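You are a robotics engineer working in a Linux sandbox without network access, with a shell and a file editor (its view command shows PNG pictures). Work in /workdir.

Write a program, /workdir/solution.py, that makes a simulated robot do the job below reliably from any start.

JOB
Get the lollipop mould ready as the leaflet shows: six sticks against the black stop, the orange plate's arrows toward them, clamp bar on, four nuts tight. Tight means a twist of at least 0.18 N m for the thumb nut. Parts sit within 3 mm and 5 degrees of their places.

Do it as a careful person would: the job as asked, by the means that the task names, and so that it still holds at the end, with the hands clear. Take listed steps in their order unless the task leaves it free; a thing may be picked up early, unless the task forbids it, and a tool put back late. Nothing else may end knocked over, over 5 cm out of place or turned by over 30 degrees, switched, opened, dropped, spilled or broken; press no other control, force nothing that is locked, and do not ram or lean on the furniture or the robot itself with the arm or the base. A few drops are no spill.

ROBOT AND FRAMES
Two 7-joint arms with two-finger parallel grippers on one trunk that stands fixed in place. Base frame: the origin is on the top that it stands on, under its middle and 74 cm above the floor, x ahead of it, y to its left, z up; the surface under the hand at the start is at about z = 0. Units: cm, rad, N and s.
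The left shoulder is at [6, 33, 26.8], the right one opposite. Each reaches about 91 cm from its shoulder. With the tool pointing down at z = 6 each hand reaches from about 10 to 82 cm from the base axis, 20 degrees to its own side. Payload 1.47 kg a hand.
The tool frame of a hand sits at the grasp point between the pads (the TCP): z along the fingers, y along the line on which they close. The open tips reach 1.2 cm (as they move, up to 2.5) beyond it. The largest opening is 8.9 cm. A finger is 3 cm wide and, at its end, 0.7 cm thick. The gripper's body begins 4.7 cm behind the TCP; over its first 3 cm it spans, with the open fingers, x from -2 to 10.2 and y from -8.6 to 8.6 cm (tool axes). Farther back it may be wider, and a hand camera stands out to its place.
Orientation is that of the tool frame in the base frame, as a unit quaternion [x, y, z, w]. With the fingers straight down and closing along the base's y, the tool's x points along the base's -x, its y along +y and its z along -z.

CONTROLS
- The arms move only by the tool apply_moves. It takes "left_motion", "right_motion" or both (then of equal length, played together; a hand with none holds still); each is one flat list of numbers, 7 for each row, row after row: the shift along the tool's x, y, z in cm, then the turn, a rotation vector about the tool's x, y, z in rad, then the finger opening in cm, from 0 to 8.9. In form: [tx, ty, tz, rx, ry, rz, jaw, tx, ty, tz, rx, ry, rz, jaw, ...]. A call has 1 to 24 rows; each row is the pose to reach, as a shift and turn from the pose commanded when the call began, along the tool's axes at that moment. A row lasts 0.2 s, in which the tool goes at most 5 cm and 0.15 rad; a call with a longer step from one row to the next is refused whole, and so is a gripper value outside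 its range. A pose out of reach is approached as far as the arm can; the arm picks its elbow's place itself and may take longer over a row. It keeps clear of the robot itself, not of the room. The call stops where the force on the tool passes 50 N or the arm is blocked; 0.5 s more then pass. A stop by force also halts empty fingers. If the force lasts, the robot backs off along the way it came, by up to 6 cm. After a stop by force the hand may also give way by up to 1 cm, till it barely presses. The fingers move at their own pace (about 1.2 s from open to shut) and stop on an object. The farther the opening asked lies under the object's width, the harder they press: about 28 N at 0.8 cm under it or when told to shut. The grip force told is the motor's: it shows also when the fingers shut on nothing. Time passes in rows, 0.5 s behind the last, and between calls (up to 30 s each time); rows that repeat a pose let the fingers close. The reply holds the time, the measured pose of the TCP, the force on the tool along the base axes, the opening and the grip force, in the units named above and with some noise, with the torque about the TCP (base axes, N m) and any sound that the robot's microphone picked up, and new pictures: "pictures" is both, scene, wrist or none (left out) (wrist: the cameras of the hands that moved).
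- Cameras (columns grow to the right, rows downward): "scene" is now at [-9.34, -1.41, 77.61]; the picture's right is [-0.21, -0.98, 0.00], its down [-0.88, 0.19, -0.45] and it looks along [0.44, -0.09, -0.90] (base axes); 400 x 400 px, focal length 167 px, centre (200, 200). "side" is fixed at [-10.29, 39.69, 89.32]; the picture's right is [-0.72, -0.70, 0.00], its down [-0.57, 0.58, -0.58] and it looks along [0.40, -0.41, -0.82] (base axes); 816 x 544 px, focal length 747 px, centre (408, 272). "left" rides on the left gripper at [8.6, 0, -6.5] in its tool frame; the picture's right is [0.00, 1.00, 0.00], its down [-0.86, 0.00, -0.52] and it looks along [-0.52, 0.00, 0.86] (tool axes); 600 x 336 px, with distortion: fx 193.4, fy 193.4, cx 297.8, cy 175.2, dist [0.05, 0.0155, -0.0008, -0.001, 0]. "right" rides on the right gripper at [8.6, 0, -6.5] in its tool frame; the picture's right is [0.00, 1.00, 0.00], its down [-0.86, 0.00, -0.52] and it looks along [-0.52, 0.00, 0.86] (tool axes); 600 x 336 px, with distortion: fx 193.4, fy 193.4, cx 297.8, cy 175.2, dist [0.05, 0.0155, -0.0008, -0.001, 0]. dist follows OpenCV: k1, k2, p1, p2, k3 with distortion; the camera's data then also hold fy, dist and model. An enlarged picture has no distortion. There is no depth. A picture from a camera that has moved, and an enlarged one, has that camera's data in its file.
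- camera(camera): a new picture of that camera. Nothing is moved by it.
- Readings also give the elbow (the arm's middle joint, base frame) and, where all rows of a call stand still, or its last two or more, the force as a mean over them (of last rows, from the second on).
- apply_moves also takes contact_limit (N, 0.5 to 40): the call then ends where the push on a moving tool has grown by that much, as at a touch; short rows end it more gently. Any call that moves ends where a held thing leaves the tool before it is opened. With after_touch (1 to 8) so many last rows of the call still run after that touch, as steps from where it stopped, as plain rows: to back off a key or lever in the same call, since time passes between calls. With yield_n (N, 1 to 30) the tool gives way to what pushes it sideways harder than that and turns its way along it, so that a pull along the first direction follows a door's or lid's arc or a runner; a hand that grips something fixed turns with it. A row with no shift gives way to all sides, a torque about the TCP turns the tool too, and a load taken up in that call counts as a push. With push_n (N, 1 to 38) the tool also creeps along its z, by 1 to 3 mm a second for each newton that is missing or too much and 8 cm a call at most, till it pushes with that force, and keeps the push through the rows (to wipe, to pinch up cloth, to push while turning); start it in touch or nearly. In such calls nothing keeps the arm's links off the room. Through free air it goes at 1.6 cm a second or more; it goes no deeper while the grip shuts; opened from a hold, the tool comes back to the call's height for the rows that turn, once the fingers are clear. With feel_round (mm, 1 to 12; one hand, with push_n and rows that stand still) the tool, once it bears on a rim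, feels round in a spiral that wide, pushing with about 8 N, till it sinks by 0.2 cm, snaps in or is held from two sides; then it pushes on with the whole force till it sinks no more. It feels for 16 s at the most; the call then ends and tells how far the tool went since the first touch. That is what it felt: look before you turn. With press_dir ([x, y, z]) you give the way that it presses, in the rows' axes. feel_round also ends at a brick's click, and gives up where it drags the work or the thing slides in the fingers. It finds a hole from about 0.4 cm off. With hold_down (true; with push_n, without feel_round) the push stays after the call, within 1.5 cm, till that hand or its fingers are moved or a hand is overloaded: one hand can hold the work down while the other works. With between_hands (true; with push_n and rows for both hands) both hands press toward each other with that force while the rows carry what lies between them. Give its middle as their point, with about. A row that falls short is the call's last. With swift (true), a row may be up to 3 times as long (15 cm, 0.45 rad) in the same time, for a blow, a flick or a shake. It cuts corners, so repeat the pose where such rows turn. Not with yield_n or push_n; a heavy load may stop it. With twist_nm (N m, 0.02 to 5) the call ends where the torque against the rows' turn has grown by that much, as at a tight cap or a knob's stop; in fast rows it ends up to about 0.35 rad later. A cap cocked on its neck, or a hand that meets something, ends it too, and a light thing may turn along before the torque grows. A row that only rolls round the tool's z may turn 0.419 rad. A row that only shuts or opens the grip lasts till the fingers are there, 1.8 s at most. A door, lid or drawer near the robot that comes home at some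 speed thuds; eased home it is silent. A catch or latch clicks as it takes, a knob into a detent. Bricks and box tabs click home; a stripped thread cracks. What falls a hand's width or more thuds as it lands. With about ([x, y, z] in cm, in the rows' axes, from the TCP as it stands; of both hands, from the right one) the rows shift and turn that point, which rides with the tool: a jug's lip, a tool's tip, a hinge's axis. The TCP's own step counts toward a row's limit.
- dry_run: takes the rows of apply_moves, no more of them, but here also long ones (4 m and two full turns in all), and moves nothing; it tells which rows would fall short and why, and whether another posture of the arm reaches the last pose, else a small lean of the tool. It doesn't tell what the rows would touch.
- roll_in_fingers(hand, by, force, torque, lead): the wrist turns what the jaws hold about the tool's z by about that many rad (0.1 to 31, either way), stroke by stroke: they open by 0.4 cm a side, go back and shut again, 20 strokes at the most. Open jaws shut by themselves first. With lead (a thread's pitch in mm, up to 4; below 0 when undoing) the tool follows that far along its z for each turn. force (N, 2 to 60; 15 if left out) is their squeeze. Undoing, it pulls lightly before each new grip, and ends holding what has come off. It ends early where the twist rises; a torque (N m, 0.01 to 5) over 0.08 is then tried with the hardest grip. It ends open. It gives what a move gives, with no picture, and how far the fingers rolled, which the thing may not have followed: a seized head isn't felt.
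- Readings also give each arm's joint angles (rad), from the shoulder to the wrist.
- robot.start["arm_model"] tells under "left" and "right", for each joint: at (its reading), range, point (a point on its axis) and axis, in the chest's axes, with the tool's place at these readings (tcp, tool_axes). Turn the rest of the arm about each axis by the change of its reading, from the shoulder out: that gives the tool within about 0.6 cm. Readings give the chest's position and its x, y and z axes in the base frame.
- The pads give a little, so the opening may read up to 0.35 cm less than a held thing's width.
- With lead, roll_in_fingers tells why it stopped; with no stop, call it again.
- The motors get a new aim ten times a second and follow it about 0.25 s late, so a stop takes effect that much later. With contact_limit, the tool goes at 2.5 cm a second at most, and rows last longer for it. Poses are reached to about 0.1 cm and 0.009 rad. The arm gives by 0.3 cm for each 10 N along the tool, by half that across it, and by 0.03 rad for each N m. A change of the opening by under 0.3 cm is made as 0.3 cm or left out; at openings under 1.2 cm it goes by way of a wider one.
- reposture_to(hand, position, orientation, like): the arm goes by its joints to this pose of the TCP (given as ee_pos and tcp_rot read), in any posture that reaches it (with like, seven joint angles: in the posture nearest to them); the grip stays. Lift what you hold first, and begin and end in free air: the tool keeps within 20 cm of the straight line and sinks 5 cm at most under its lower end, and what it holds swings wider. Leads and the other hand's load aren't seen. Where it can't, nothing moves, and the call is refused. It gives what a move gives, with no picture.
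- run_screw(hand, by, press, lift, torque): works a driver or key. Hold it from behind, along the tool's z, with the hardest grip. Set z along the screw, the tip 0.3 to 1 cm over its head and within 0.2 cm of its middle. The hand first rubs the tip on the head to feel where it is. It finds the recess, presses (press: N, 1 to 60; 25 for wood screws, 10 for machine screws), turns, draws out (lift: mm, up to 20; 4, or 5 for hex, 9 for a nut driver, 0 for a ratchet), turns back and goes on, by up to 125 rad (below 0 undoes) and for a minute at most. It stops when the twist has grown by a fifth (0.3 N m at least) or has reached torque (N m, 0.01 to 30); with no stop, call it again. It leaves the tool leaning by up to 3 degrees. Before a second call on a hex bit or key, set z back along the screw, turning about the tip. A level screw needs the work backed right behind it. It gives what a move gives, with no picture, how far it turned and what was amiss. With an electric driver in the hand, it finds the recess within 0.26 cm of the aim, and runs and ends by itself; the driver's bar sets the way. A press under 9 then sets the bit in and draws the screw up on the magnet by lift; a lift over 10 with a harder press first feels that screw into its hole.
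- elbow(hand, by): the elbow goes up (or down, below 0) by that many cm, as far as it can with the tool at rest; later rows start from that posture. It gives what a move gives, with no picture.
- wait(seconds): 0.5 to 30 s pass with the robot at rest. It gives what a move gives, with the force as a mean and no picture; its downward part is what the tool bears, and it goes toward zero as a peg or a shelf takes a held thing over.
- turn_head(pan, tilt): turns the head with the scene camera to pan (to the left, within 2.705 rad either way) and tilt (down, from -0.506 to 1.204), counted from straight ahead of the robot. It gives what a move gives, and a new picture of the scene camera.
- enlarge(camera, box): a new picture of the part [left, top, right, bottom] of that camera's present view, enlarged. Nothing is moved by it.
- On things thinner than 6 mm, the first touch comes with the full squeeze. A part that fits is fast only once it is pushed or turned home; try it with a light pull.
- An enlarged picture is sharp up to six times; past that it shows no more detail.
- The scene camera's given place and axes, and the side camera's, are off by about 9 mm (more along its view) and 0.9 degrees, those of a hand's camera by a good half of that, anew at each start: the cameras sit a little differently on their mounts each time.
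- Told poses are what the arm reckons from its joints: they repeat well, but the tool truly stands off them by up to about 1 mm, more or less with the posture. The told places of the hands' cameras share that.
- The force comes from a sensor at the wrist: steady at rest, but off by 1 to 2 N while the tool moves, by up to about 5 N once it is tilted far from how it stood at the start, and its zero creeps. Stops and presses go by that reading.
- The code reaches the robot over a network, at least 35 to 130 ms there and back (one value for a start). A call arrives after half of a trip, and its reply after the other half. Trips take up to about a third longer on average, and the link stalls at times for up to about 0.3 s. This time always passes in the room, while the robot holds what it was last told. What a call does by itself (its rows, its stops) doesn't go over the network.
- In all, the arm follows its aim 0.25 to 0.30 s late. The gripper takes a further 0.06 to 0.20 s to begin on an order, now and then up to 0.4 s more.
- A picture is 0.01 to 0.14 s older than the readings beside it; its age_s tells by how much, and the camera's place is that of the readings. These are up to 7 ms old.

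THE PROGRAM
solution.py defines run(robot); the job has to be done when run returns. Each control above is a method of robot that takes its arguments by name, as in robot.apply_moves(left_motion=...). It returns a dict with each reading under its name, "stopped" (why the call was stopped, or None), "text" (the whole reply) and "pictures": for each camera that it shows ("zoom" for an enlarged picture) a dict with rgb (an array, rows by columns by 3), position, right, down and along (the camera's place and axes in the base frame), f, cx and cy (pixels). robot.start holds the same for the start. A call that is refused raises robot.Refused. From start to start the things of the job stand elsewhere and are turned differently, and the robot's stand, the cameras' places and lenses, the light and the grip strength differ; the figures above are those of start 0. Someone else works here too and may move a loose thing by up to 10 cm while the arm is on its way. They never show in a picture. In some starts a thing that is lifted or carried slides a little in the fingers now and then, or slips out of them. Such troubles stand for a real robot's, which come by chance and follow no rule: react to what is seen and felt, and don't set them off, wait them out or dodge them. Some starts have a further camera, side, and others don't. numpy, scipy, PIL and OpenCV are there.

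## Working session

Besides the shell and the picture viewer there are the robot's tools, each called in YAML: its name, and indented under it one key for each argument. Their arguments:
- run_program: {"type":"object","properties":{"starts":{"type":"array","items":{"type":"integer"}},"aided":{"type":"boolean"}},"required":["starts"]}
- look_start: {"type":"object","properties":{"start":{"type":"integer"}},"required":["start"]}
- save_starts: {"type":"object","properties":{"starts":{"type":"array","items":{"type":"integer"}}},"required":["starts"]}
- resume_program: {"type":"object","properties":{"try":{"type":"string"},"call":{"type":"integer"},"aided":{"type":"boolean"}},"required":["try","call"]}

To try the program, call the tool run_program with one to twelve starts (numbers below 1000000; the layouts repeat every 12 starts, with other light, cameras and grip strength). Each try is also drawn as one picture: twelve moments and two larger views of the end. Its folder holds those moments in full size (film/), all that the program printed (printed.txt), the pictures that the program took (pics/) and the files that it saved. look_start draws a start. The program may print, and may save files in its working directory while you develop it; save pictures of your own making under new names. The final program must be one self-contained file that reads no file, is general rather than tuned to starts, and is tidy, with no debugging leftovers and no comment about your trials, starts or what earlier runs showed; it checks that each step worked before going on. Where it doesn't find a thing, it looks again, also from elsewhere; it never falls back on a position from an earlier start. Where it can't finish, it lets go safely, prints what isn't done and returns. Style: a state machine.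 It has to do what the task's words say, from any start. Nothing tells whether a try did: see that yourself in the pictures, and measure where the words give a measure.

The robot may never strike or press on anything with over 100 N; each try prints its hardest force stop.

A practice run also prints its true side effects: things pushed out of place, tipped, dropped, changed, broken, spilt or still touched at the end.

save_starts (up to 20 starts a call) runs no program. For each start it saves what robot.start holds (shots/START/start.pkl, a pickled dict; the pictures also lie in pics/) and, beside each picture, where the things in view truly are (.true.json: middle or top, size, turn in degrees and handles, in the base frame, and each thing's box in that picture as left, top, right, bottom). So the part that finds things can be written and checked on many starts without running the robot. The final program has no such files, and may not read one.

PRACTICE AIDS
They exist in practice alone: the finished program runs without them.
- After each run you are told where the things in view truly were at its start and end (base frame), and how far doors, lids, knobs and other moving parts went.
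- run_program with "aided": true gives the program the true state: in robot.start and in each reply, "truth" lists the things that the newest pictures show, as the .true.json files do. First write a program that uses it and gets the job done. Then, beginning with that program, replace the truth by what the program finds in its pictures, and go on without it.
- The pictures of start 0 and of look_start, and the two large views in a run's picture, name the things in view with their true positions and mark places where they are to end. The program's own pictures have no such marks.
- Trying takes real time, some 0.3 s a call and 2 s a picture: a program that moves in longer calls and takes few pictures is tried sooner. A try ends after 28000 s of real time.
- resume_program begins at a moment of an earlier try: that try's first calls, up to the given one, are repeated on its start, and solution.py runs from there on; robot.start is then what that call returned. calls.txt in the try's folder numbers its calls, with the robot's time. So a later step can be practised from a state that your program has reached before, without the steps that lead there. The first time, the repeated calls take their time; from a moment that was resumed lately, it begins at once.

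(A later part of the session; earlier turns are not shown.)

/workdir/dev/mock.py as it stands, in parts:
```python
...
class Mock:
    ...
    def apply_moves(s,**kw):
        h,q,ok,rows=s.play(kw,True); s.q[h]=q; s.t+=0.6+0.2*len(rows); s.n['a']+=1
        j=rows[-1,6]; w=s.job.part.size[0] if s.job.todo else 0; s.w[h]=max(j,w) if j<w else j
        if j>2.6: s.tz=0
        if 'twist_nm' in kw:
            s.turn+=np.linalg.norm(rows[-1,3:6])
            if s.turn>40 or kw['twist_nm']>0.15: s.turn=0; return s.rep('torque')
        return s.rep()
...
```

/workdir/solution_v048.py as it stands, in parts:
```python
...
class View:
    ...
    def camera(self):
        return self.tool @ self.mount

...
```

View /tmp/track.png

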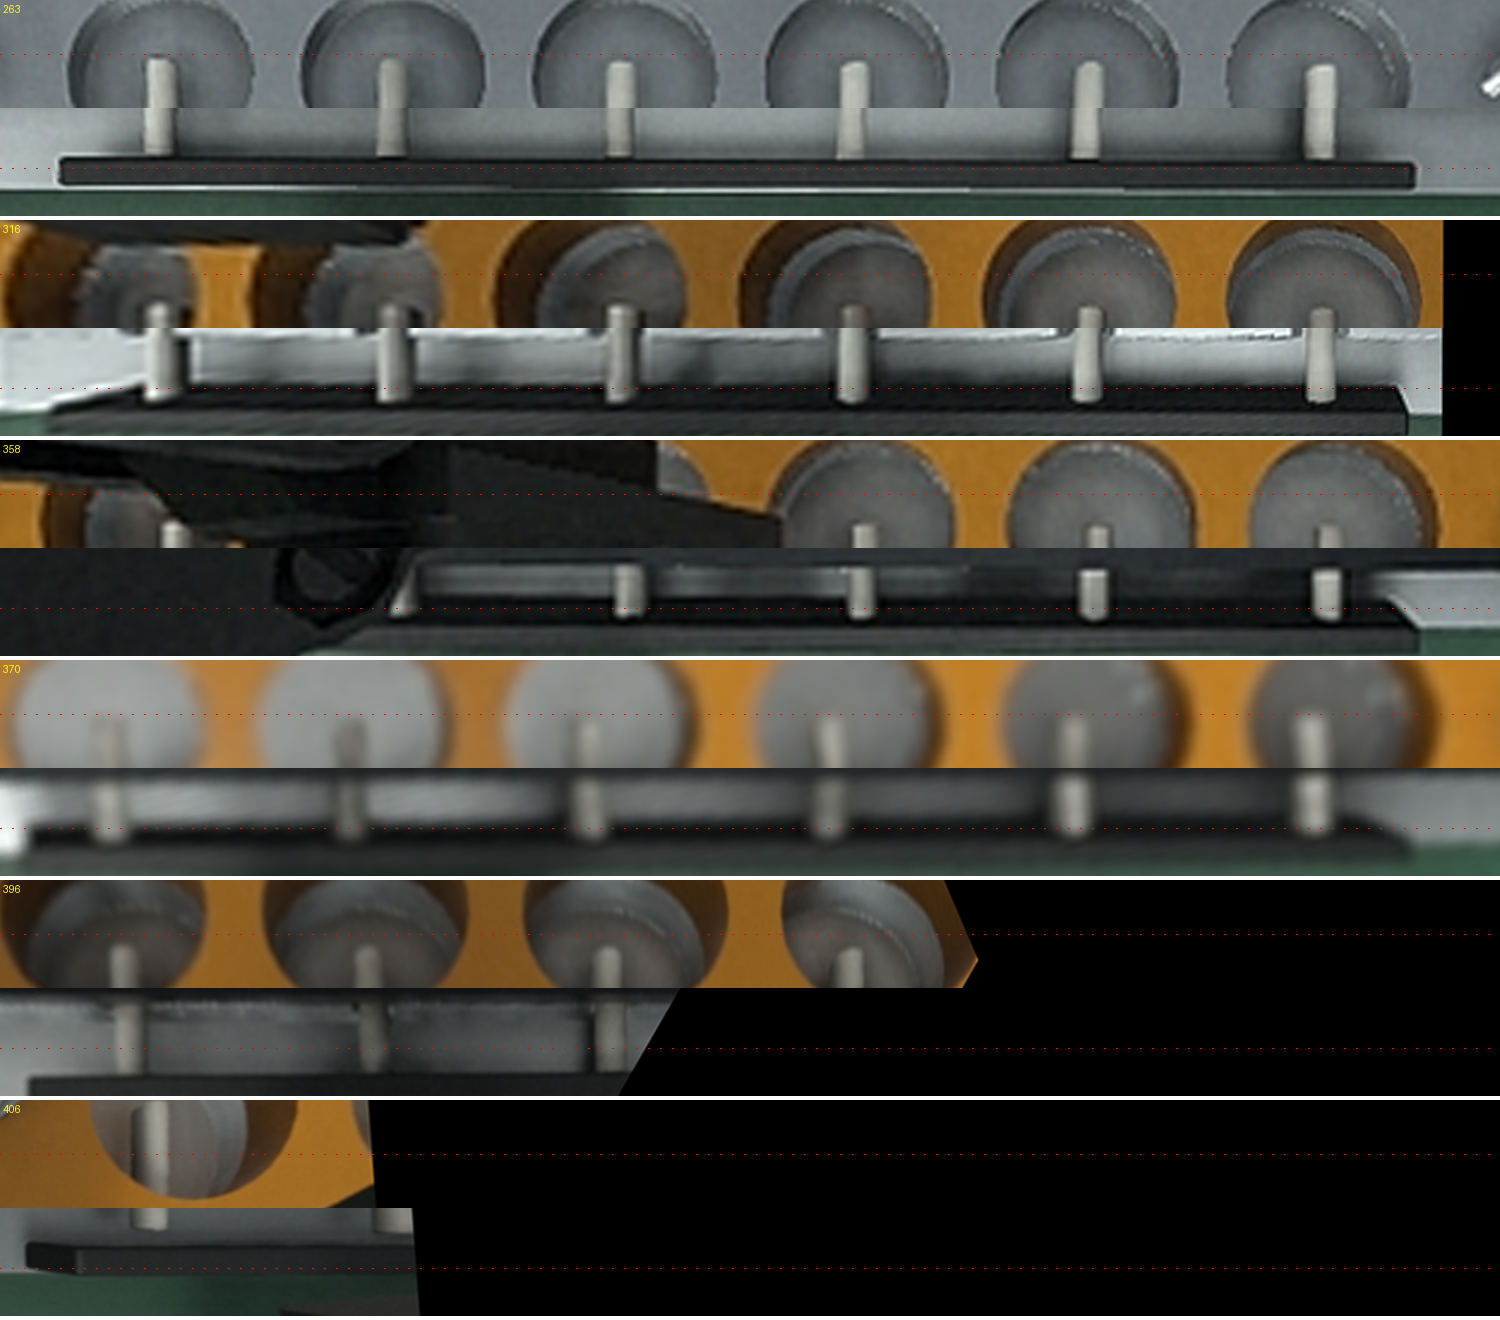

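```bash
cd /workdir && cmp solution.py solution_v048.py && grep -n "def feel" -A75 solution.py | sed -n 1,90p; grep -n "^NUT\|^TIGHT\|^CARRY\|^CRUISE" solution.py; grep -n "class Nut" -A45 solution.py
cat > solution.py <<'E'
import numpy as np
def run(robot):
    print(robot.start["text"][:900])
    r = robot.camera(camera="side"); p = r["pictures"]["side"]
    d = np.array([14, 5, 2.5]) - p["position"]; z = d @ p["along"]
    u = p["f"] * (d @ p["right"]) / z + p["cx"]; v = p["f"] * (d @ p["down"]) / z + p["cy"]
    robot.enlarge(camera="side", box=[u - 68, v - 45, u + 68, v + 45])
    robot.camera(camera="left")
    robot.enlarge(camera="left", box=[200, 0, 560, 300])
E
```

```text
946:    def feel(self, goal, force, step=0.15):
947-        """A slow straight move that ends at a touch; tells whether there was one."""
948-        return not self.follow(self.straight([goal], step), contact_limit=force)
949-
950-    def wiggle(self, radius, force):
951-        """Presses down while it goes round a small circle, so that a hole can find its stud."""
952-        middle = self.aim
953-        ring = [shifted(middle, (radius * np.cos(angle), radius * np.sin(angle), 0))
954-                for angle in np.linspace(0, 3 * np.pi, 14)]
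955-        self.send(self.rows(ring + [middle], self.jaw), push_n=force,
956-                  press_dir=(-middle[2, :3]).tolist())
957-        self.aim = raised(middle, self.tool[2, 3] - middle[2, 3])
958-
959-    def rise(self, height):
960-        if self.aim[2, 3] < height - 0.5:
961-            self.move(raised(self.aim, height - self.aim[2, 3]))
962-
963-    def fingers(self, jaw):
964-        if abs(jaw - self.jaw) > 0.01:
965-            self.send([0, 0, 0, 0, 0, 0, jaw])
966-
967-    def glide(self, goal, posture, onward):
968-        """A guided move, low and level: direct, or by open ground where the hand turns freely."""
969-        start, end = self.polar(self.tool, self.q), self.polar(goal, posture)
970-        top = max(start[2], end[2], CARRY_HEIGHT)
971-        up, over = np.r_[start[:2], top, start[3:]], np.r_[end[:2], top, end[3:]]
972-        hub = [28, np.clip((start[1] + end[1]) / 2, -0.9, 0.9), top]
973-        if min(start[2], end[2]) > CARRY_HEIGHT - 0.5:
974-            up, over = start, end
975-        for stops in ([up, over], [up, np.r_[hub, start[3:]], np.r_[hub, end[3:]], over]):
976-            poses = self.arc([start, *stops, end])[:-1] + [goal]
977-            q, reached = self.chain.solve(np.array(poses),
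978-                                          np.linspace(self.q, posture, len(poses) + 1)[1:])
979-            if reached.all() and self.is_clear(q, goal) and self.in_reach(poses + onward):
980-                if not self.follow(self.straight(poses, 4.9)):
981-                    raise self.hindered()
982-                return True
983-        return False
984-
985-    def swing(self, goal, posture):
986-        """A move by the joints, which also settles where the elbow goes."""
987-        self.rise(CRUISE_HEIGHT)
988-        above = raised(goal, max(0, CRUISE_HEIGHT - goal[2, 3]))
989-        end = self.chain.solve(above[None], posture[None])[0][0]
990-
991-        def is_free(stops):
992-            q = np.vstack(np.linspace([self.q, *stops], [*stops, end], 16, axis=1))
993-            tools = self.chain.forward(q)[2]
994-            balls, radii = hand_balls(tools, self.load)
995-            return (tools[:, 2, 3].min() > CARRY_HEIGHT and (balls[..., 2] - radii).min() > 2.5
996-                    and self.is_clear(q, above))
997-
998-        for stops in islice(filter(is_free, self.ways(above, end)), 8):
999-            if all(map(self.reposture, stops)) and self.reposture(end, above):
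1000-                if not self.is_at(goal):
1001-                    self.move(goal)
1002-                return True
1003-        return False
1004-
1005-    def ways(self, goal, end):
1006-        """Lists of postures that may lead to the end posture: plain ones first, then detours."""
1007-        first, last = (np.array([self.chain.sense * np.clip(self.chain.bearing(tool[:3, 3]), -1, 1),
1008-                                 -0.5, 0, 2.45, 0, 1.2, q[6]])
1009-                       for tool, q in ((self.tool, self.q), (goal, end)))
1010-        yield from ([], [(first + last) / 2], [first], [last], [first, last])
1011-        chance = np.random.default_rng(0)
1012-        for spread in np.linspace(0.15, 0.8, 100):
1013-            aside = chance.normal(0, spread, 7)
1014-            yield [(self.q + end) / 2 + aside]
1015-            yield [(self.q + first) / 2 + aside, first, last]
1016-            yield [first, last, (last + end) / 2 + aside]
1017-
1018-    def reposture(self, posture, goal=None):
1019-        goal = self.chain.forward(posture[None])[2][0] if goal is None else goal
1020-        try:
1021-            self.read(self.robot.reposture_to(
789:CRUISE_HEIGHT = 12.0    # Of the TCP, for moves by the joints, which may sag on the way.
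790:CARRY_HEIGHT = 8.6      # Of the TCP, for guided moves: a load just clears the studs.
1101:NUT_START = 3.6         # Height of the underside of a nut that has just been set on its stud,
1102:NUT_SEAT = 3.0          # and of a tight one.
1103:TIGHT = 0.21            # N m; the job asks for 0.18.
1104:NUT_GRIP = next(NUT.grips())
732:class Nut(Part):
733-    name, colour, least_score, least_support, room = "nut", "brass", 0.35, 0.45, 1.3
734-    turns, shifts = np.radians(np.arange(0, 360, 15)), np.linspace(-0.8, 0.8, 9)
735-    holds = [(lean, 0) for lean in (0, -0.3, 0.3, -0.5, 0.5)]
736-    in_hand = (0.15, 0.3, 0.01, 0, 0, 0), (0.2, 1.0, 0.5, 0.15, 0, 0)
737-
738-    def __init__(self):
739-        edges = [circle((0, 0, 1.5), 1.2, 40), circle((0, 0, 1.5), 0.33, 20)]
740-        super().__init__((2.5, 2.5), 0, 1.5, edges, boxes=[((-1.1, -1.1, 0), (1.1, 1.1, 1.45))])
741-
742-
743-class WholeNut(Shape):
744-    """A nut that may lie any way up.  Its origin is the middle of its knurled disc."""
745-
746-    # Tilts from which it settles upright, on its rim and upside down, with its origin's height.
747-    rests = [(0.12, 1.05), (1.69, 1.3), (np.pi, 0.5)]
748-    stroke = (1.1, -0.35)       # Leans of the hand between which it is rolled a quarter turn.
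749-
750-    def __init__(self):
751-        circles = (0.5, 1.2, 32), (-0.5, 1.2, 32), (-1, 0.69, 14), (0.5, 0.33, 32), (-1, 0.41, 32)
752-        boxes = [(flat((0, 0, 0), yaw), (-1.14, -0.31, -0.48), (1.14, 0.31, 0.48))
753-                 for yaw in np.radians(np.arange(0, 180, 30))]
754-        boxes += [(flat((0, 0, 0), yaw), (-0.46, -0.46, -0.98), (0.46, 0.46, 0))
755-                  for yaw in (0, np.pi / 4)]
756-        super().__init__([circle((0, 0, z), radius, count) for z, radius, count in circles],
757-                         [(line((0, 0, -0.4), (0, 0, 0.4), 0.2), 1.26),
758-                          (line((0, 0, -0.95), (0, 0, -0.55), 0.2), 0.69)], boxes)
759-
760-    def locate(self, middle, views):
761-        """The best fit near that point, of all the ways in which it may lie."""
762-        def merit(fit):
763-            return fit.support + 0.5 * min(0, 0.15 + moved(self.edges, fit.place)[:, 2].min())
764-
765-        ways = [(0, 0), (np.pi, 0), *product((0.7, np.pi / 2, 2.4), np.arange(12) * np.pi / 6)]
766-        fits, chance = [], np.random.default_rng(0)
767-        for scatter in (0, 0.35, 0.35, 0.35):
768-            fits += [Fit(self, tipped(flat(chance.normal(middle, scatter), yaw), tilt),
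769-                         (0.6, 0.6, 0.5, 0.25, 0.25, 0), views) for tilt, yaw in ways]
770-            fits += [Fit(self, tipped(fit.place, flip), (0.4, 0.4, 0.4, 0.15, 0.15, 0), views)
771-                     for fit in sorted(fits, key=merit)[-4:] for flip in (0, np.pi)]
772-            if max(map(merit, fits)) > 0.65:
773-                break
774-        return max(fits, key=merit)
775-
776-    @staticmethod
777-    def grip(lean, offset=0.0, side=-1):
```

resume_program:
  try: "048_start221"
  call: 355

```text
start 221: the program ran to its end; ended at 456 s after 4 calls; force stops 0; side effects: lp nut0 is still touched; picture: runs/049_start221/film.png
truly, at the start (base frame, cm): lollipop mould base middle [15.8, -3.9, 2.0], turned -85.0 degrees; lollipop stick middle [32.7, 27.2, 1.9], turned -95.0 degrees; lollipop stick middle [32.3, 23.6, 1.9], turned -95.0 degrees; lollipop stick middle [32.0, 20.0, 1.9], turned -95.0 degrees; lollipop stick middle [31.7, 16.4, 1.9], turned -95.0 degrees; lollipop stick middle [31.4, 12.9, 1.9], turned -95.0 degrees; lollipop stick middle [31.1, 9.3, 1.9], turned -95.0 degrees; mould top plate middle [30.1, -38.1, 1.9], turned -79.0 degrees; clamp bar middle [22.2, -39.6, 1.8], turned -79.0 degrees; thumb nut middle [29.3, 33.9, 0.8], turned -98.0 degrees; thumb nut middle [6.6, 14.8, 0.8], turned -87.0 degrees; thumb nut middle [12.5, 15.6, 0.8], turned -117.0 degrees; thumb nut middle [21.8, 18.6, 0.8], turned -94.0 degrees; mould leaflet middle [51.9, -6.2, 13.3], turned -87.0 degrees; sprinkles tub middle [58.5, 47.0, 4.8], turned -90.0 degrees; cocoa butter tub middle [58.5, 28.5, 4.8], turned -90.0 degrees
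truly, at the end (base frame, cm): lollipop mould base middle [15.8, -3.9, 2.0], turned -85.0 degrees; lollipop stick middle [13.8, 5.9, 2.0], turned -85.0 degrees; lollipop stick middle [15.7, -14.0, 2.0], turned 95.0 degrees; lollipop stick middle [15.3, -10.0, 2.0], turned -85.0 degrees; lollipop stick middle [14.9, -6.0, 2.0], turned -85.0 degrees; lollipop stick middle [14.5, -2.0, 2.0], turned -85.0 degrees; lollipop stick middle [14.1, 1.9, 2.0], turned -85.0 degrees; mould top plate middle [19.5, -3.6, 2.5], turned -85.0 degrees; clamp bar middle [11.7, -4.3, 2.6], turned 95.0 degrees; thumb nut middle [10.6, 8.8, 5.3], turned 177.0 degrees; thumb nut middle [6.6, 14.8, 0.8], turned -87.0 degrees; thumb nut middle [12.5, 15.6, 0.8], turned -117.0 degrees; thumb nut middle [21.8, 18.6, 0.8], turned -94.0 degrees; stick rest middle [31.9, 18.3, 1.1], turned -95.0 degrees; milk powder tub middle [58.5, -57.0, 4.8], turned -90.0 degrees; plate rest middle [26.2, -38.9, 0.7], turned -79.0 degrees
time: 455.2
left_ee_pos: [10.6, 8.7, 7.28]
left_tcp_rot: [-0.545, 0.839, 0.001, 0.001]
left_contact_force: [0.1, -0.4, 0.1]
left_wrist_torque: [0.06, 0.01, 0.02]
left_grip_width: 2.57
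left_grip_force: 23.2
left_joint angles: [1.714, -0.524, -0.419, 2.997, -0.34, 0.661, -0.37]
left_elbow: [9.61, 43.09, 54.59]
right_ee_pos: [38.09, -65.36, 16.99]
right_tcp_rot: [0.988, -0.15, 0.037, 0.0]
right_contact_force: [-0.8, 0.5, 0.1]
right_wrist_torque: [-0.07, -0.12, 0.0]
right_grip_width: 2.36
right_grip_force: 0.2
right_joint angles: [-2.574, 0.079, 1.78, 2.251, -0.04, 0.848, -0.469]
right_elbow: [7.71, -37.99, 56.12]
left joints allow a turn about the tool's z of: [3.316, -4.189]
chest position: [0.0, -0.01, 26.8]
chest axes: [[1.0, 0.0, 0.0], [0.0, 1.0, 0.0], [0.0, 0.0, 1.0]]
head pan, tilt: [-0.162, 1.175]
```

resume_program:
  try: "048_start221"
  call: 356

```text
start 221: the program ran to its end; ended at 458 s after 4 calls; force stops 0; side effects: lp nut0 is still touched; picture: runs/050_start221/film.png
truly, at the start (base frame, cm): lollipop mould base middle [15.8, -3.9, 2.0], turned -85.0 degrees; lollipop stick middle [32.7, 27.2, 1.9], turned -95.0 degrees; lollipop stick middle [32.3, 23.6, 1.9], turned -95.0 degrees; lollipop stick middle [32.0, 20.0, 1.9], turned -95.0 degrees; lollipop stick middle [31.7, 16.4, 1.9], turned -95.0 degrees; lollipop stick middle [31.4, 12.9, 1.9], turned -95.0 degrees; lollipop stick middle [31.1, 9.3, 1.9], turned -95.0 degrees; mould top plate middle [30.1, -38.1, 1.9], turned -79.0 degrees; clamp bar middle [22.2, -39.6, 1.8], turned -79.0 degrees; thumb nut middle [29.3, 33.9, 0.8], turned -98.0 degrees; thumb nut middle [6.6, 14.8, 0.8], turned -87.0 degrees; thumb nut middle [12.5, 15.6, 0.8], turned -117.0 degrees; thumb nut middle [21.8, 18.6, 0.8], turned -94.0 degrees; mould leaflet middle [51.9, -6.2, 13.3], turned -87.0 degrees; sprinkles tub middle [58.5, 47.0, 4.8], turned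 -90.0 degrees; cocoa butter tub middle [58.5, 28.5, 4.8], turned -90.0 degrees
truly, at the end (base frame, cm): lollipop mould base middle [15.8, -3.9, 2.0], turned -85.0 degrees; lollipop stick middle [13.8, 5.9, 2.0], turned -85.0 degrees; lollipop stick middle [15.7, -14.0, 2.0], turned 95.0 degrees; lollipop stick middle [15.3, -10.0, 2.0], turned -85.0 degrees; lollipop stick middle [14.9, -6.0, 2.0], turned -85.0 degrees; lollipop stick middle [14.5, -2.0, 2.0], turned -85.0 degrees; lollipop stick middle [14.1, 1.9, 2.0], turned -85.0 degrees; mould top plate middle [19.5, -3.6, 2.5], turned -85.0 degrees; clamp bar middle [11.7, -4.3, 2.6], turned 95.0 degrees; thumb nut middle [10.6, 8.7, 4.6], turned 177.0 degrees; thumb nut middle [6.6, 14.8, 0.8], turned -87.0 degrees; thumb nut middle [12.5, 15.6, 0.8], turned -117.0 degrees; thumb nut middle [21.8, 18.6, 0.8], turned -94.0 degrees; stick rest middle [31.9, 18.3, 1.1], turned -95.0 degrees; milk powder tub middle [58.5, -57.0, 4.8], turned -90.0 degrees; plate rest middle [26.2, -38.9, 0.7], turned -79.0 degrees
time: 457.3
left_ee_pos: [10.6, 8.67, 6.58]
left_tcp_rot: [-0.545, 0.839, 0.001, 0.001]
left_contact_force: [-1.0, -0.1, 0.3]
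left_wrist_torque: [0.05, -0.02, 0.02]
left_grip_width: 2.57
left_grip_force: 23.2
left_joint angles: [1.716, -0.489, -0.424, 3.0, -0.34, 0.623, -0.372]
left_elbow: [9.51, 42.09, 54.89]
right_ee_pos: [38.09, -65.36, 16.99]
right_tcp_rot: [0.988, -0.15, 0.037, -0.001]
right_contact_force: [-0.8, 0.4, 0.0]
right_wrist_torque: [-0.05, -0.1, 0.0]
right_grip_width: 2.36
right_grip_force: 0.2
right_joint angles: [-2.574, 0.079, 1.78, 2.251, -0.038, 0.848, -0.469]
right_elbow: [7.81, -37.99, 56.12]
left joints allow a turn about the tool's z of: [3.142, -4.189]
chest position: [0.0, -0.01, 26.8]
chest axes: [[1.0, 0.0, 0.0], [0.0, 1.0, 0.0], [0.0, 0.0, 1.0]]
head pan, tilt: [-0.162, 1.175]
stopped in row 8 (left hand): the force on the tool changed by as much as was aske
```

resume_program:
  try: "048_start221"
  call: 357

```text
start 221: the program ran to its end; ended at 462 s after 4 calls; force stops 0; side effects: lp nut0 is still touched; picture: runs/051_start221/film.png
truly, at the start (base frame, cm): lollipop mould base middle [15.8, -3.9, 2.0], turned -85.0 degrees; lollipop stick middle [32.7, 27.2, 1.9], turned -95.0 degrees; lollipop stick middle [32.3, 23.6, 1.9], turned -95.0 degrees; lollipop stick middle [32.0, 20.0, 1.9], turned -95.0 degrees; lollipop stick middle [31.7, 16.4, 1.9], turned -95.0 degrees; lollipop stick middle [31.4, 12.9, 1.9], turned -95.0 degrees; lollipop stick middle [31.1, 9.3, 1.9], turned -95.0 degrees; mould top plate middle [30.1, -38.1, 1.9], turned -79.0 degrees; clamp bar middle [22.2, -39.6, 1.8], turned -79.0 degrees; thumb nut middle [29.3, 33.9, 0.8], turned -98.0 degrees; thumb nut middle [6.6, 14.8, 0.8], turned -87.0 degrees; thumb nut middle [12.5, 15.6, 0.8], turned -117.0 degrees; thumb nut middle [21.8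, 18.6, 0.8], turned -94.0 degrees; mould leaflet middle [51.9, -6.2, 13.3], turned -87.0 degrees; sprinkles tub middle [58.5, 47.0, 4.8], turned -90.0 degrees; cocoa butter tub middle [58.5, 28.5, 4.8], turned -90.0 degrees
truly, at the end (base frame, cm): lollipop mould base middle [15.9, -3.9, 2.0], turned -85.0 degrees; lollipop stick middle [14.1, 5.9, 2.0], turned -85.0 degrees; lollipop stick middle [15.7, -14.0, 2.0], turned 95.0 degrees; lollipop stick middle [15.3, -10.0, 2.0], turned -85.0 degrees; lollipop stick middle [15.0, -6.0, 2.0], turned -85.0 degrees; lollipop stick middle [14.7, -2.0, 2.0], turned -85.0 degrees; lollipop stick middle [14.4, 1.9, 2.0], turned -85.0 degrees; mould top plate middle [19.6, -3.6, 2.5], turned -85.0 degrees; clamp bar middle [11.8, -4.3, 2.6], turned 95.0 degrees; thumb nut middle [10.6, 8.7, 4.3], turned 173.0 degrees; thumb nut middle [6.6, 14.8, 0.8], turned -87.0 degrees; thumb nut middle [12.5, 15.6, 0.8], turned -117.0 degrees; thumb nut middle [21.8, 18.6, 0.8], turned -94.0 degrees; stick rest middle [31.9, 18.3, 1.1], turned -95.0 degrees; milk powder tub middle [58.5, -57.0, 4.8], turned -90.0 degrees; plate rest middle [26.2, -38.9, 0.7], turned -79.0 degrees
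time: 460.9
left_ee_pos: [10.6, 8.74, 6.31]
left_tcp_rot: [-0.545, 0.839, 0.001, 0.002]
left_contact_force: [-0.2, 1.3, 3.7]
left_wrist_torque: [0.06, -0.01, 0.04]
left_grip_width: 2.52
left_grip_force: 22.7
left_joint angles: [1.712, -0.478, -0.422, 3.005, -0.342, 0.609, -0.372]
left_elbow: [9.41, 41.79, 54.99]
right_ee_pos: [38.09, -65.36, 16.99]
right_tcp_rot: [0.988, -0.15, 0.037, -0.001]
right_contact_force: [-0.8, 0.5, 0.0]
right_wrist_torque: [-0.06, -0.11, 0.0]
right_grip_width: 2.36
right_grip_force: 0.2
right_joint angles: [-2.574, 0.079, 1.78, 2.251, -0.038, 0.848, -0.469]
right_elbow: [7.81, -37.99, 56.12]
left joints allow a turn about the tool's z of: [3.142, -4.189]
chest position: [0.0, -0.01, 26.8]
chest axes: [[1.0, 0.0, 0.0], [0.0, 1.0, 0.0], [0.0, 0.0, 1.0]]
head pan, tilt: [-0.162, 1.175]
```

resume_program:
  try: "048_start221"
  call: 358

```text
start 221: the program ran to its end; ended at 463 s after 4 calls; force stops 0; side effects: none; picture: runs/052_start221/film.png
truly, at the start (base frame, cm): lollipop mould base middle [15.8, -3.9, 2.0], turned -85.0 degrees; lollipop stick middle [32.7, 27.2, 1.9], turned -95.0 degrees; lollipop stick middle [32.3, 23.6, 1.9], turned -95.0 degrees; lollipop stick middle [32.0, 20.0, 1.9], turned -95.0 degrees; lollipop stick middle [31.7, 16.4, 1.9], turned -95.0 degrees; lollipop stick middle [31.4, 12.9, 1.9], turned -95.0 degrees; lollipop stick middle [31.1, 9.3, 1.9], turned -95.0 degrees; mould top plate middle [30.1, -38.1, 1.9], turned -79.0 degrees; clamp bar middle [22.2, -39.6, 1.8], turned -79.0 degrees; thumb nut middle [29.3, 33.9, 0.8], turned -98.0 degrees; thumb nut middle [6.6, 14.8, 0.8], turned -87.0 degrees; thumb nut middle [12.5, 15.6, 0.8], turned -117.0 degrees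; thumb nut middle [21.8, 18.6, 0.8], turned -94.0 degrees; mould leaflet middle [51.9, -6.2, 13.3], turned -87.0 degrees; sprinkles tub middle [58.5, 47.0, 4.8], turned -90.0 degrees; cocoa butter tub middle [58.5, 28.5, 4.8], turned -90.0 degrees
truly, at the end (base frame, cm): lollipop mould base middle [15.9, -3.9, 2.0], turned -85.0 degrees; lollipop stick middle [14.1, 5.9, 2.0], turned -85.0 degrees; lollipop stick middle [15.7, -14.0, 2.0], turned 95.0 degrees; lollipop stick middle [15.3, -10.0, 2.0], turned -85.0 degrees; lollipop stick middle [15.0, -6.0, 2.0], turned -85.0 degrees; lollipop stick middle [14.7, -2.0, 2.0], turned -85.0 degrees; lollipop stick middle [14.4, 1.9, 2.0], turned -85.0 degrees; mould top plate middle [19.6, -3.6, 2.5], turned -85.0 degrees; clamp bar middle [11.8, -4.3, 2.6], turned 95.0 degrees; thumb nut middle [10.6, 8.7, 4.4], turned 173.0 degrees; thumb nut middle [6.6, 14.8, 0.8], turned -87.0 degrees; thumb nut middle [12.5, 15.6, 0.8], turned -117.0 degrees; thumb nut middle [21.8, 18.6, 0.8], turned -94.0 degrees; stick rest middle [31.9, 18.3, 1.1], turned -95.0 degrees; milk powder tub middle [58.5, -57.0, 4.8], turned -90.0 degrees; plate rest middle [26.2, -38.9, 0.7], turned -79.0 degrees
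time: 462.8
left_ee_pos: [10.6, 8.74, 6.31]
left_tcp_rot: [-0.545, 0.839, 0.001, 0.001]
left_contact_force: [0.1, -0.2, 0.5]
left_mean force: [-0.01, -0.22, 0.37]
left_wrist_torque: [0.02, 0.01, 0.03]
left_grip_width: 3.43
left_grip_force: 0.1
left_joint angles: [1.712, -0.478, -0.422, 3.005, -0.342, 0.609, -0.374]
left_elbow: [9.41, 41.8, 55.0]
right_ee_pos: [38.09, -65.35, 17.0]
right_tcp_rot: [0.988, -0.15, 0.037, -0.001]
right_contact_force: [-0.9, 0.5, 0.1]
right_mean force: [-0.85, 0.42, 0.02]
right_wrist_torque: [-0.07, -0.13, 0.0]
right_grip_width: 2.36
right_grip_force: 0.0
right_joint angles: [-2.574, 0.079, 1.78, 2.251, -0.038, 0.848, -0.469]
right_elbow: [7.79, -38.0, 56.09]
left joints allow a turn about the tool's z of: [3.142, -4.189]
chest position: [0.0, -0.01, 26.8]
chest axes: [[1.0, 0.0, 0.0], [0.0, 1.0, 0.0], [0.0, 0.0, 1.0]]
head pan, tilt: [-0.162, 1.175]
```

```bash
cd /workdir && cp solution_v048.py solution.py && python3 - <<'E'
import glob
for r in sorted(glob.glob('runs/04[678]_start*')):
    L=[l.split() for l in open(r+'/calls.txt')]
    t=[float(l[1]) for l in L]; k=[l[3] for l in L]
    ev=[]
    for i in range(1,len(L)-8):
        if k[i]=='enlarge' and k[i-1]=='enlarge' and k[i-2]=='wait' and k[i+1]==k[i+2]==k[i+3]=='apply_moves':
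            d=[]; j=i+1
            while k[j]=='apply_moves' and len(d)<7: d.append(round(t[j]-t[j-1],1)); j+=1
            ev.append((i+1,d))
    print(r[5:], ' | '.join(f"{i}:"+','.join(map(str,d[1:5])) for i,d in ev[-4:]))
E
sed -n 905,950p solution.py
```

```text
046_start204 360:2.5,1.3,1.0,1.4 | 438:2.6,1.2,1.0,1.5 | 530:2.7,1.0,1.1,1.4 | 610:2.7,1.2,1.0,1.5
046_start205 340:2.4,1.4,1.1,1.4 | 419:2.4,3.6,1.6,1.1 | 520:2.7,1.2,1.0,1.4 | 599:2.4,1.3,1.0,1.4
046_start206 361:2.2,3.6,1.4,1.0 | 442:2.3,1.2,1.0,1.3 | 532:2.4,1.3,0.9,1.1 | 610:2.6,1.0,1.0,1.0
046_start207 435:2.4,1.0,0.9,1.4 | 516:2.5,1.0,1.0,1.0 | 606:2.6,2.0,1.0,1.4 | 684:2.4,1.0,1.0,1.1
046_start208 357:2.5,1.3,1.0,1.0 | 437:2.2,1.2,1.0,1.4 | 523:2.4,1.0,1.0,1.4 | 601:2.5,1.2,1.0,1.1
046_start209 345:2.5,1.2,1.1,1.0 | 422:2.6,1.2,1.0,1.5 | 518:2.5,1.2,1.0,1.4 | 595:2.6,1.2,1.1,1.4
046_start210 359:2.5,1.1,1.1,1.1 | 436:2.5,1.0,1.1,1.5 | 516:2.5,1.2,1.3,1.1 | 594:2.6,1.5,1.0,1.5
046_start211 459:2.3,1.3,1.0,0.8 | 537:2.3,1.2,1.0,1.4 | 615:2.5,1.2,1.0,1.4 | 693:2.4,1.2,1.0,1.0
046_start212 345:2.5,1.0,1.2,1.4 | 424:2.4,1.0,1.0,1.1 | 504:2.5,1.1,1.0,0.9 | 584:2.3,1.2,1.0,1.1
046_start213 397:2.3,3.6,1.3,1.1 | 478:2.4,1.0,1.1,1.1 | 556:2.6,1.6,1.1,1.4 | 655:2.6,1.5,1.1,1.4
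046_start214 383:2.5,1.2,1.0,1.5 | 461:2.6,3.6,1.4,1.1 | 544:2.3,1.1,1.0,1.1 | 633:2.5,1.2,1.0
046_start215 395:2.3,1.2,1.0,1.3 | 495:2.3,1.0,1.0,1.4 | 574:2.4,1.2,1.0,1.4 | 655:2.5,1.2,1.0,1.4
047_start211 408:2.5,1.2,1.0,1.4 | 513:2.5,1.1,1.1,1.0 | 591:2.5,1.2,1.0,1.4 | 669:2.4,1.2,1.0,1.4
047_start213 397:2.6,1.3,1.2,1.1 | 475:2.8,1.0,1.1,1.1 | 573:2.8,1.1,1.1,1.5 | 652:2.3,1.8,1.1,1.2
048_start216 359:2.4,1.3,1.1,1.5 | 439:2.5,1.0,1.1,1.1 | 517:2.4,1.3,1.1,1.1 | 608:2.4,1.1,1.1,1.5
048_start217 368:2.7,1.2,1.1,1.1 | 447:2.1,1.2,1.1,1.1 | 525:2.7,1.1,1.1,1.4 | 603:2.5,3.6,1.3,1.2
048_start218 415:2.6,1.0,1.0,1.4 | 526:2.4,3.6,1.6,1.0 | 607:2.6,1.0,1.0,1.0 | 697:2.6,1.2,1.0,1.4
048_start219 392:2.4,1.2,1.0,1.1 | 476:2.4,1.0,1.0,1.4 | 555:2.2,1.0,1.2,1.4 | 645:2.4,1.0,1.1,1.4
048_start220 412:2.5,1.0,1.1,1.0 | 490:2.4,1.2,1.0,1.4 | 567:2.4,1.0,1.0,1.1 | 654:2.6,1.2,1.0,1.4
048_start221 354:2.1,3.6,1.9,1.0 | 440:2.4,1.3,1.0,1.5 | 519:2.3,1.0,1.1,1.4 | 614:2.3,1.0,1.1,1.4
048_start222 346:2.6,1.2,1.0,1.4 | 423:2.5,1.0,1.0,1.4 | 629:2.9,1.1,1.0,0.8 | 753:2.6,1.6,1.0,1.0
048_start223 435:2.4,1.1,1.0,1.4 | 514:2.5,1.1,1.0,1.4 | 592:2.6,1.3,1.0,1.4 | 671:2.4,1.0,1.0,1.5
048_start224 347:2.5,1.2,1.0,1.1 | 426:2.4,1.2,1.0,1.1 | 505:2.0,1.1,1.0,1.4 | 583:2.5,1.1,1.0,1.1
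048_start225 365:2.6,1.2,1.0,1.1 | 443:2.3,1.2,1.0,1.1 | 522:2.4,1.5,1.0,1.4 | 601:2.4,1.2,1.0,1.0
048_start226 377:2.7,1.1,1.3 | 468:2.4,1.3,1.1,1.2 | 546:2.4,1.3,1.1,1.2 | 638:2.6,1.3,1.1,1.5
048_start227 393:2.6,1.2,1.0,1.4 | 472:2.5,1.2,1.0,1.1 | 550:2.6,1.2,1.1,1.4 | 629:2.6,1.0,1.0,1.4
                turn[:] = other_way
        return np.c_[steps[:, :3, 3], turns, np.full(len(steps), jaw)].ravel().tolist()

    def send(self, rows, **options):
        """Plays rows and tells why they were stopped, if they were."""
        self.read(self.robot.apply_moves(**{self.side + "_motion": rows}, **options))
        self.aim = self.aim @ pose(rows[-7:-4], rows[-4:-1])
        if self.stopped or not self.is_at(self.aim):
            self.aim = self.tool
        self.jaw, self.still = rows[-1], False
        return self.stopped

    def settle(self):
        """Lets the arm come to rest, and takes up any drift between its aim and its pose."""
        if not self.still:
            self.read(self.robot.wait(seconds=0.5))
            self.aim, self.still = between(self.aim, self.tool, 0.3), True

    def follow(self, poses, jaw=None, **options):
        """Goes through the poses; tells whether it got to the last one unhindered."""
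        for part in np.array_split(np.array(poses), (len(poses) + 21) // 22):
            stopped = self.send(self.rows(part, self.jaw if jaw is None else jaw), **options)
            if stopped or not self.is_at(part[-1]):
                return False
        return True

    def is_at(self, goal):
        return gap(self.tool, goal) < 0.7 and angle_between(self.tool, goal) < 0.04

    def straight(self, goals, step=4.0):
        poses = []
        for a, b in zip([self.aim, *goals], goals):
            count = int(max(gap(a, b) / step, angle_between(a, b) / 0.135)) + 1
            poses += [between(a, b, share) for share in np.arange(1, count + 1) / count]
        return poses

    def move(self, *goals, jaw=None):
        """Straight moves through free air."""
        if not self.follow(self.straight(goals), jaw):
            raise self.hindered()

    def feel(self, goal, force, step=0.15):
        """A slow straight move that ends at a touch; tells whether there was one."""
        return not self.follow(self.straight([goal], step), contact_limit=force)

    def wiggle(self, radius, force):
```

```bash
cd /workdir && cat > dev/p_nut.py <<'E'
import numpy as np
from scipy.spatial.transform import Rotation as Rot
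MODE = "@MODE@"
def run(robot):
    s = {"r": robot.start}
    R = Rot.from_quat(robot.start["left_tcp_rot"]).as_matrix()
    aim = np.array(robot.start["left_ee_pos"], float); home = aim.copy()
    def go(points, **kw):
        nonlocal aim
        rows = [[*(R.T @ (np.array(p) - aim)), 0, 0, 0, 1.6] for p in points]
        r = s["r"] = robot.apply_moves(left_motion=np.ravel(rows).tolist(), **kw)
        aim = np.array(r["left_ee_pos"], float) if r["stopped"] else np.array(points[-1], float)
        if "push_n" in kw: aim[2] = r["left_ee_pos"][2]
        return r
    def feel(z, f, step=0.12):
        n = int(abs(aim[2] - z) / step) + 1
        return go([(aim[0], aim[1], h) for h in np.linspace(aim[2], z, n + 1)[1:]], contact_limit=f)
    def state():
        T = robot.camera(camera="left")["truth"] ; T = T + robot.camera(camera="side")["truth"]
        st = {round(t["centre"][1] / 4 + .5): t["centre"][0] for t in T if "lollipop stick" in t["name"]}
        m = [t for t in T if "mould base" in t["name"]][0]
        return [st[k] for k in sorted(st)], m["centre"][:2], m["yaw"]
    print(state())
    for dx, dy in @OFFS@:
        go([home + (dx, dy, 0)])
        r = feel(home[2] - 1.3, 3)
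        z0 = r["left_ee_pos"][2]; f0 = r["left_contact_force"]; n = 0
        mid = aim.copy()
        if MODE == "wiggle":
            for rad in (0.08, 0.15, 0.22):
                if s["r"]["left_ee_pos"][2] > 6.45:
                    n += 1; mid = aim.copy()
                    go([mid + (rad * np.cos(a), rad * np.sin(a), 0) for a in np.linspace(0, 3 * np.pi, 14)] + [mid], push_n=4)
        if MODE == "again":
            for f in (3, 5, 7):
                if s["r"]["left_ee_pos"][2] > 6.45:
                    n += 1; feel(home[2] - 1.3, f, 0.06)
        print((dx, dy), "first", z0, f0, "n", n, "z", s["r"]["left_ee_pos"][2], s["r"]["left_contact_force"], state())
        r = go([(aim[0], aim[1], h) for h in np.linspace(aim[2], home[2], 5)[1:]], contact_limit=6)
        if r["stopped"]:
            print("stuck", r["stopped"][:80]); break
E
sed -e 's/@MODE@/none/' -e 's/@OFFS@/[(0,0),(.1,0),(.2,0),(.3,0),(.1,.1),(.1,.2),(.1,-.1),(.1,-.2),(-.1,0),(0,.1),(.2,.1),(.2,.2),(0,0)]/' dev/p_nut.py > solution.py
```

```text
(no output)
```

resume_program:
  try: "048_start221"
  call: 355
  aided: true

```text
start 221: the program ran to its end; ended at 484 s after 32 calls; force stops 0; side effects: lp nut0 is still touched; picture: runs/053_start221/film.png
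truly, at the start (base frame, cm): lollipop mould base middle [15.8, -3.9, 2.0], turned -85.0 degrees; lollipop stick middle [32.7, 27.2, 1.9], turned -95.0 degrees; lollipop stick middle [32.3, 23.6, 1.9], turned -95.0 degrees; lollipop stick middle [32.0, 20.0, 1.9], turned -95.0 degrees; lollipop stick middle [31.7, 16.4, 1.9], turned -95.0 degrees; lollipop stick middle [31.4, 12.9, 1.9], turned -95.0 degrees; lollipop stick middle [31.1, 9.3, 1.9], turned -95.0 degrees; mould top plate middle [30.1, -38.1, 1.9], turned -79.0 degrees; clamp bar middle [22.2, -39.6, 1.8], turned -79.0 degrees; thumb nut middle [29.3, 33.9, 0.8], turned -98.0 degrees; thumb nut middle [6.6, 14.8, 0.8], turned -87.0 degrees; thumb nut middle [12.5, 15.6, 0.8], turned -117.0 degrees; thumb nut middle [21.8, 18.6, 0.8], turned -94.0 degrees; mould leaflet middle [51.9, -6.2, 13.3], turned -87.0 degrees; sprinkles tub middle [58.5, 47.0, 4.8], turned -90.0 degrees; cocoa butter tub middle [58.5, 28.5, 4.8], turned -90.0 degrees
truly, at the end (base frame, cm): lollipop mould base middle [15.9, -3.9, 2.0], turned -85.0 degrees; lollipop stick middle [14.1, 6.0, 2.0], turned -85.0 degrees; lollipop stick middle [15.7, -14.0, 2.0], turned 95.0 degrees; lollipop stick middle [15.3, -9.9, 2.0], turned -85.0 degrees; lollipop stick middle [15.0, -5.9, 2.0], turned -85.0 degrees; lollipop stick middle [14.7, -1.9, 2.0], turned -85.0 degrees; lollipop stick middle [14.4, 2.0, 2.0], turned -86.0 degrees; mould top plate middle [19.7, -3.5, 2.5], turned -85.0 degrees; clamp bar middle [11.8, -4.2, 2.6], turned 95.0 degrees; thumb nut middle [10.7, 8.9, 4.4], turned 172.0 degrees; thumb nut middle [6.6, 14.8, 0.8], turned -87.0 degrees; thumb nut middle [12.5, 15.6, 0.8], turned -117.0 degrees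; thumb nut middle [21.8, 18.6, 0.8], turned -94.0 degrees; stick rest middle [31.9, 18.3, 1.1], turned -95.0 degrees; milk powder tub middle [58.5, -57.0, 4.8], turned -90.0 degrees; plate rest middle [26.2, -38.9, 0.7], turned -79.0 degrees
([15.7, 15.3, 14.9, 14.5, 14.1, 13.8], [15.8, -3.9], -85.0)
(0, 0) first 6.5 [0.1, 0.7, 1.1] n 0 z 6.5 [0.1, 0.7, 1.1] ([15.7, 15.3, 15.0, 14.6, 14.3, 14.0], [15.8, -3.9], -85.0)
(0.1, 0) first 6.54 [-0.8, -0.2, 0.3] n 0 z 6.54 [-0.8, -0.2, 0.3] ([15.7, 15.3, 15.0, 14.6, 14.3, 14.0], [15.8, -3.9], -85.0)
(0.2, 0) first 6.6 [0.0, -0.3, 0.7] n 0 z 6.6 [0.0, -0.3, 0.7] ([15.7, 15.3, 15.0, 14.6, 14.3, 14.0], [15.8, -3.9], -85.0)
(0.3, 0) first 6.6 [-0.3, 0.2, 1.1] n 0 z 6.6 [-0.3, 0.2, 1.1] ([15.7, 15.3, 15.0, 14.6, 14.3, 14.0], [15.8, -3.9], -85.0)
(0.1, 0.1) first 6.28 [1.0, -3.6, -8.2] n 0 z 6.28 [1.0, -3.6, -8.2] ([15.7, 15.3, 15.0, 14.7, 14.4, 14.1], [15.9, -3.9], -85.0)
(0.1, 0.2) first 6.27 [-1.3, -1.9, -0.6] n 0 z 6.27 [-1.3, -1.9, -0.6] ([15.7, 15.3, 15.0, 14.7, 14.4, 14.1], [15.9, -3.9], -85.0)
stuck stopped in row 2 (left hand): the force on the tool changed by as much as was as
```

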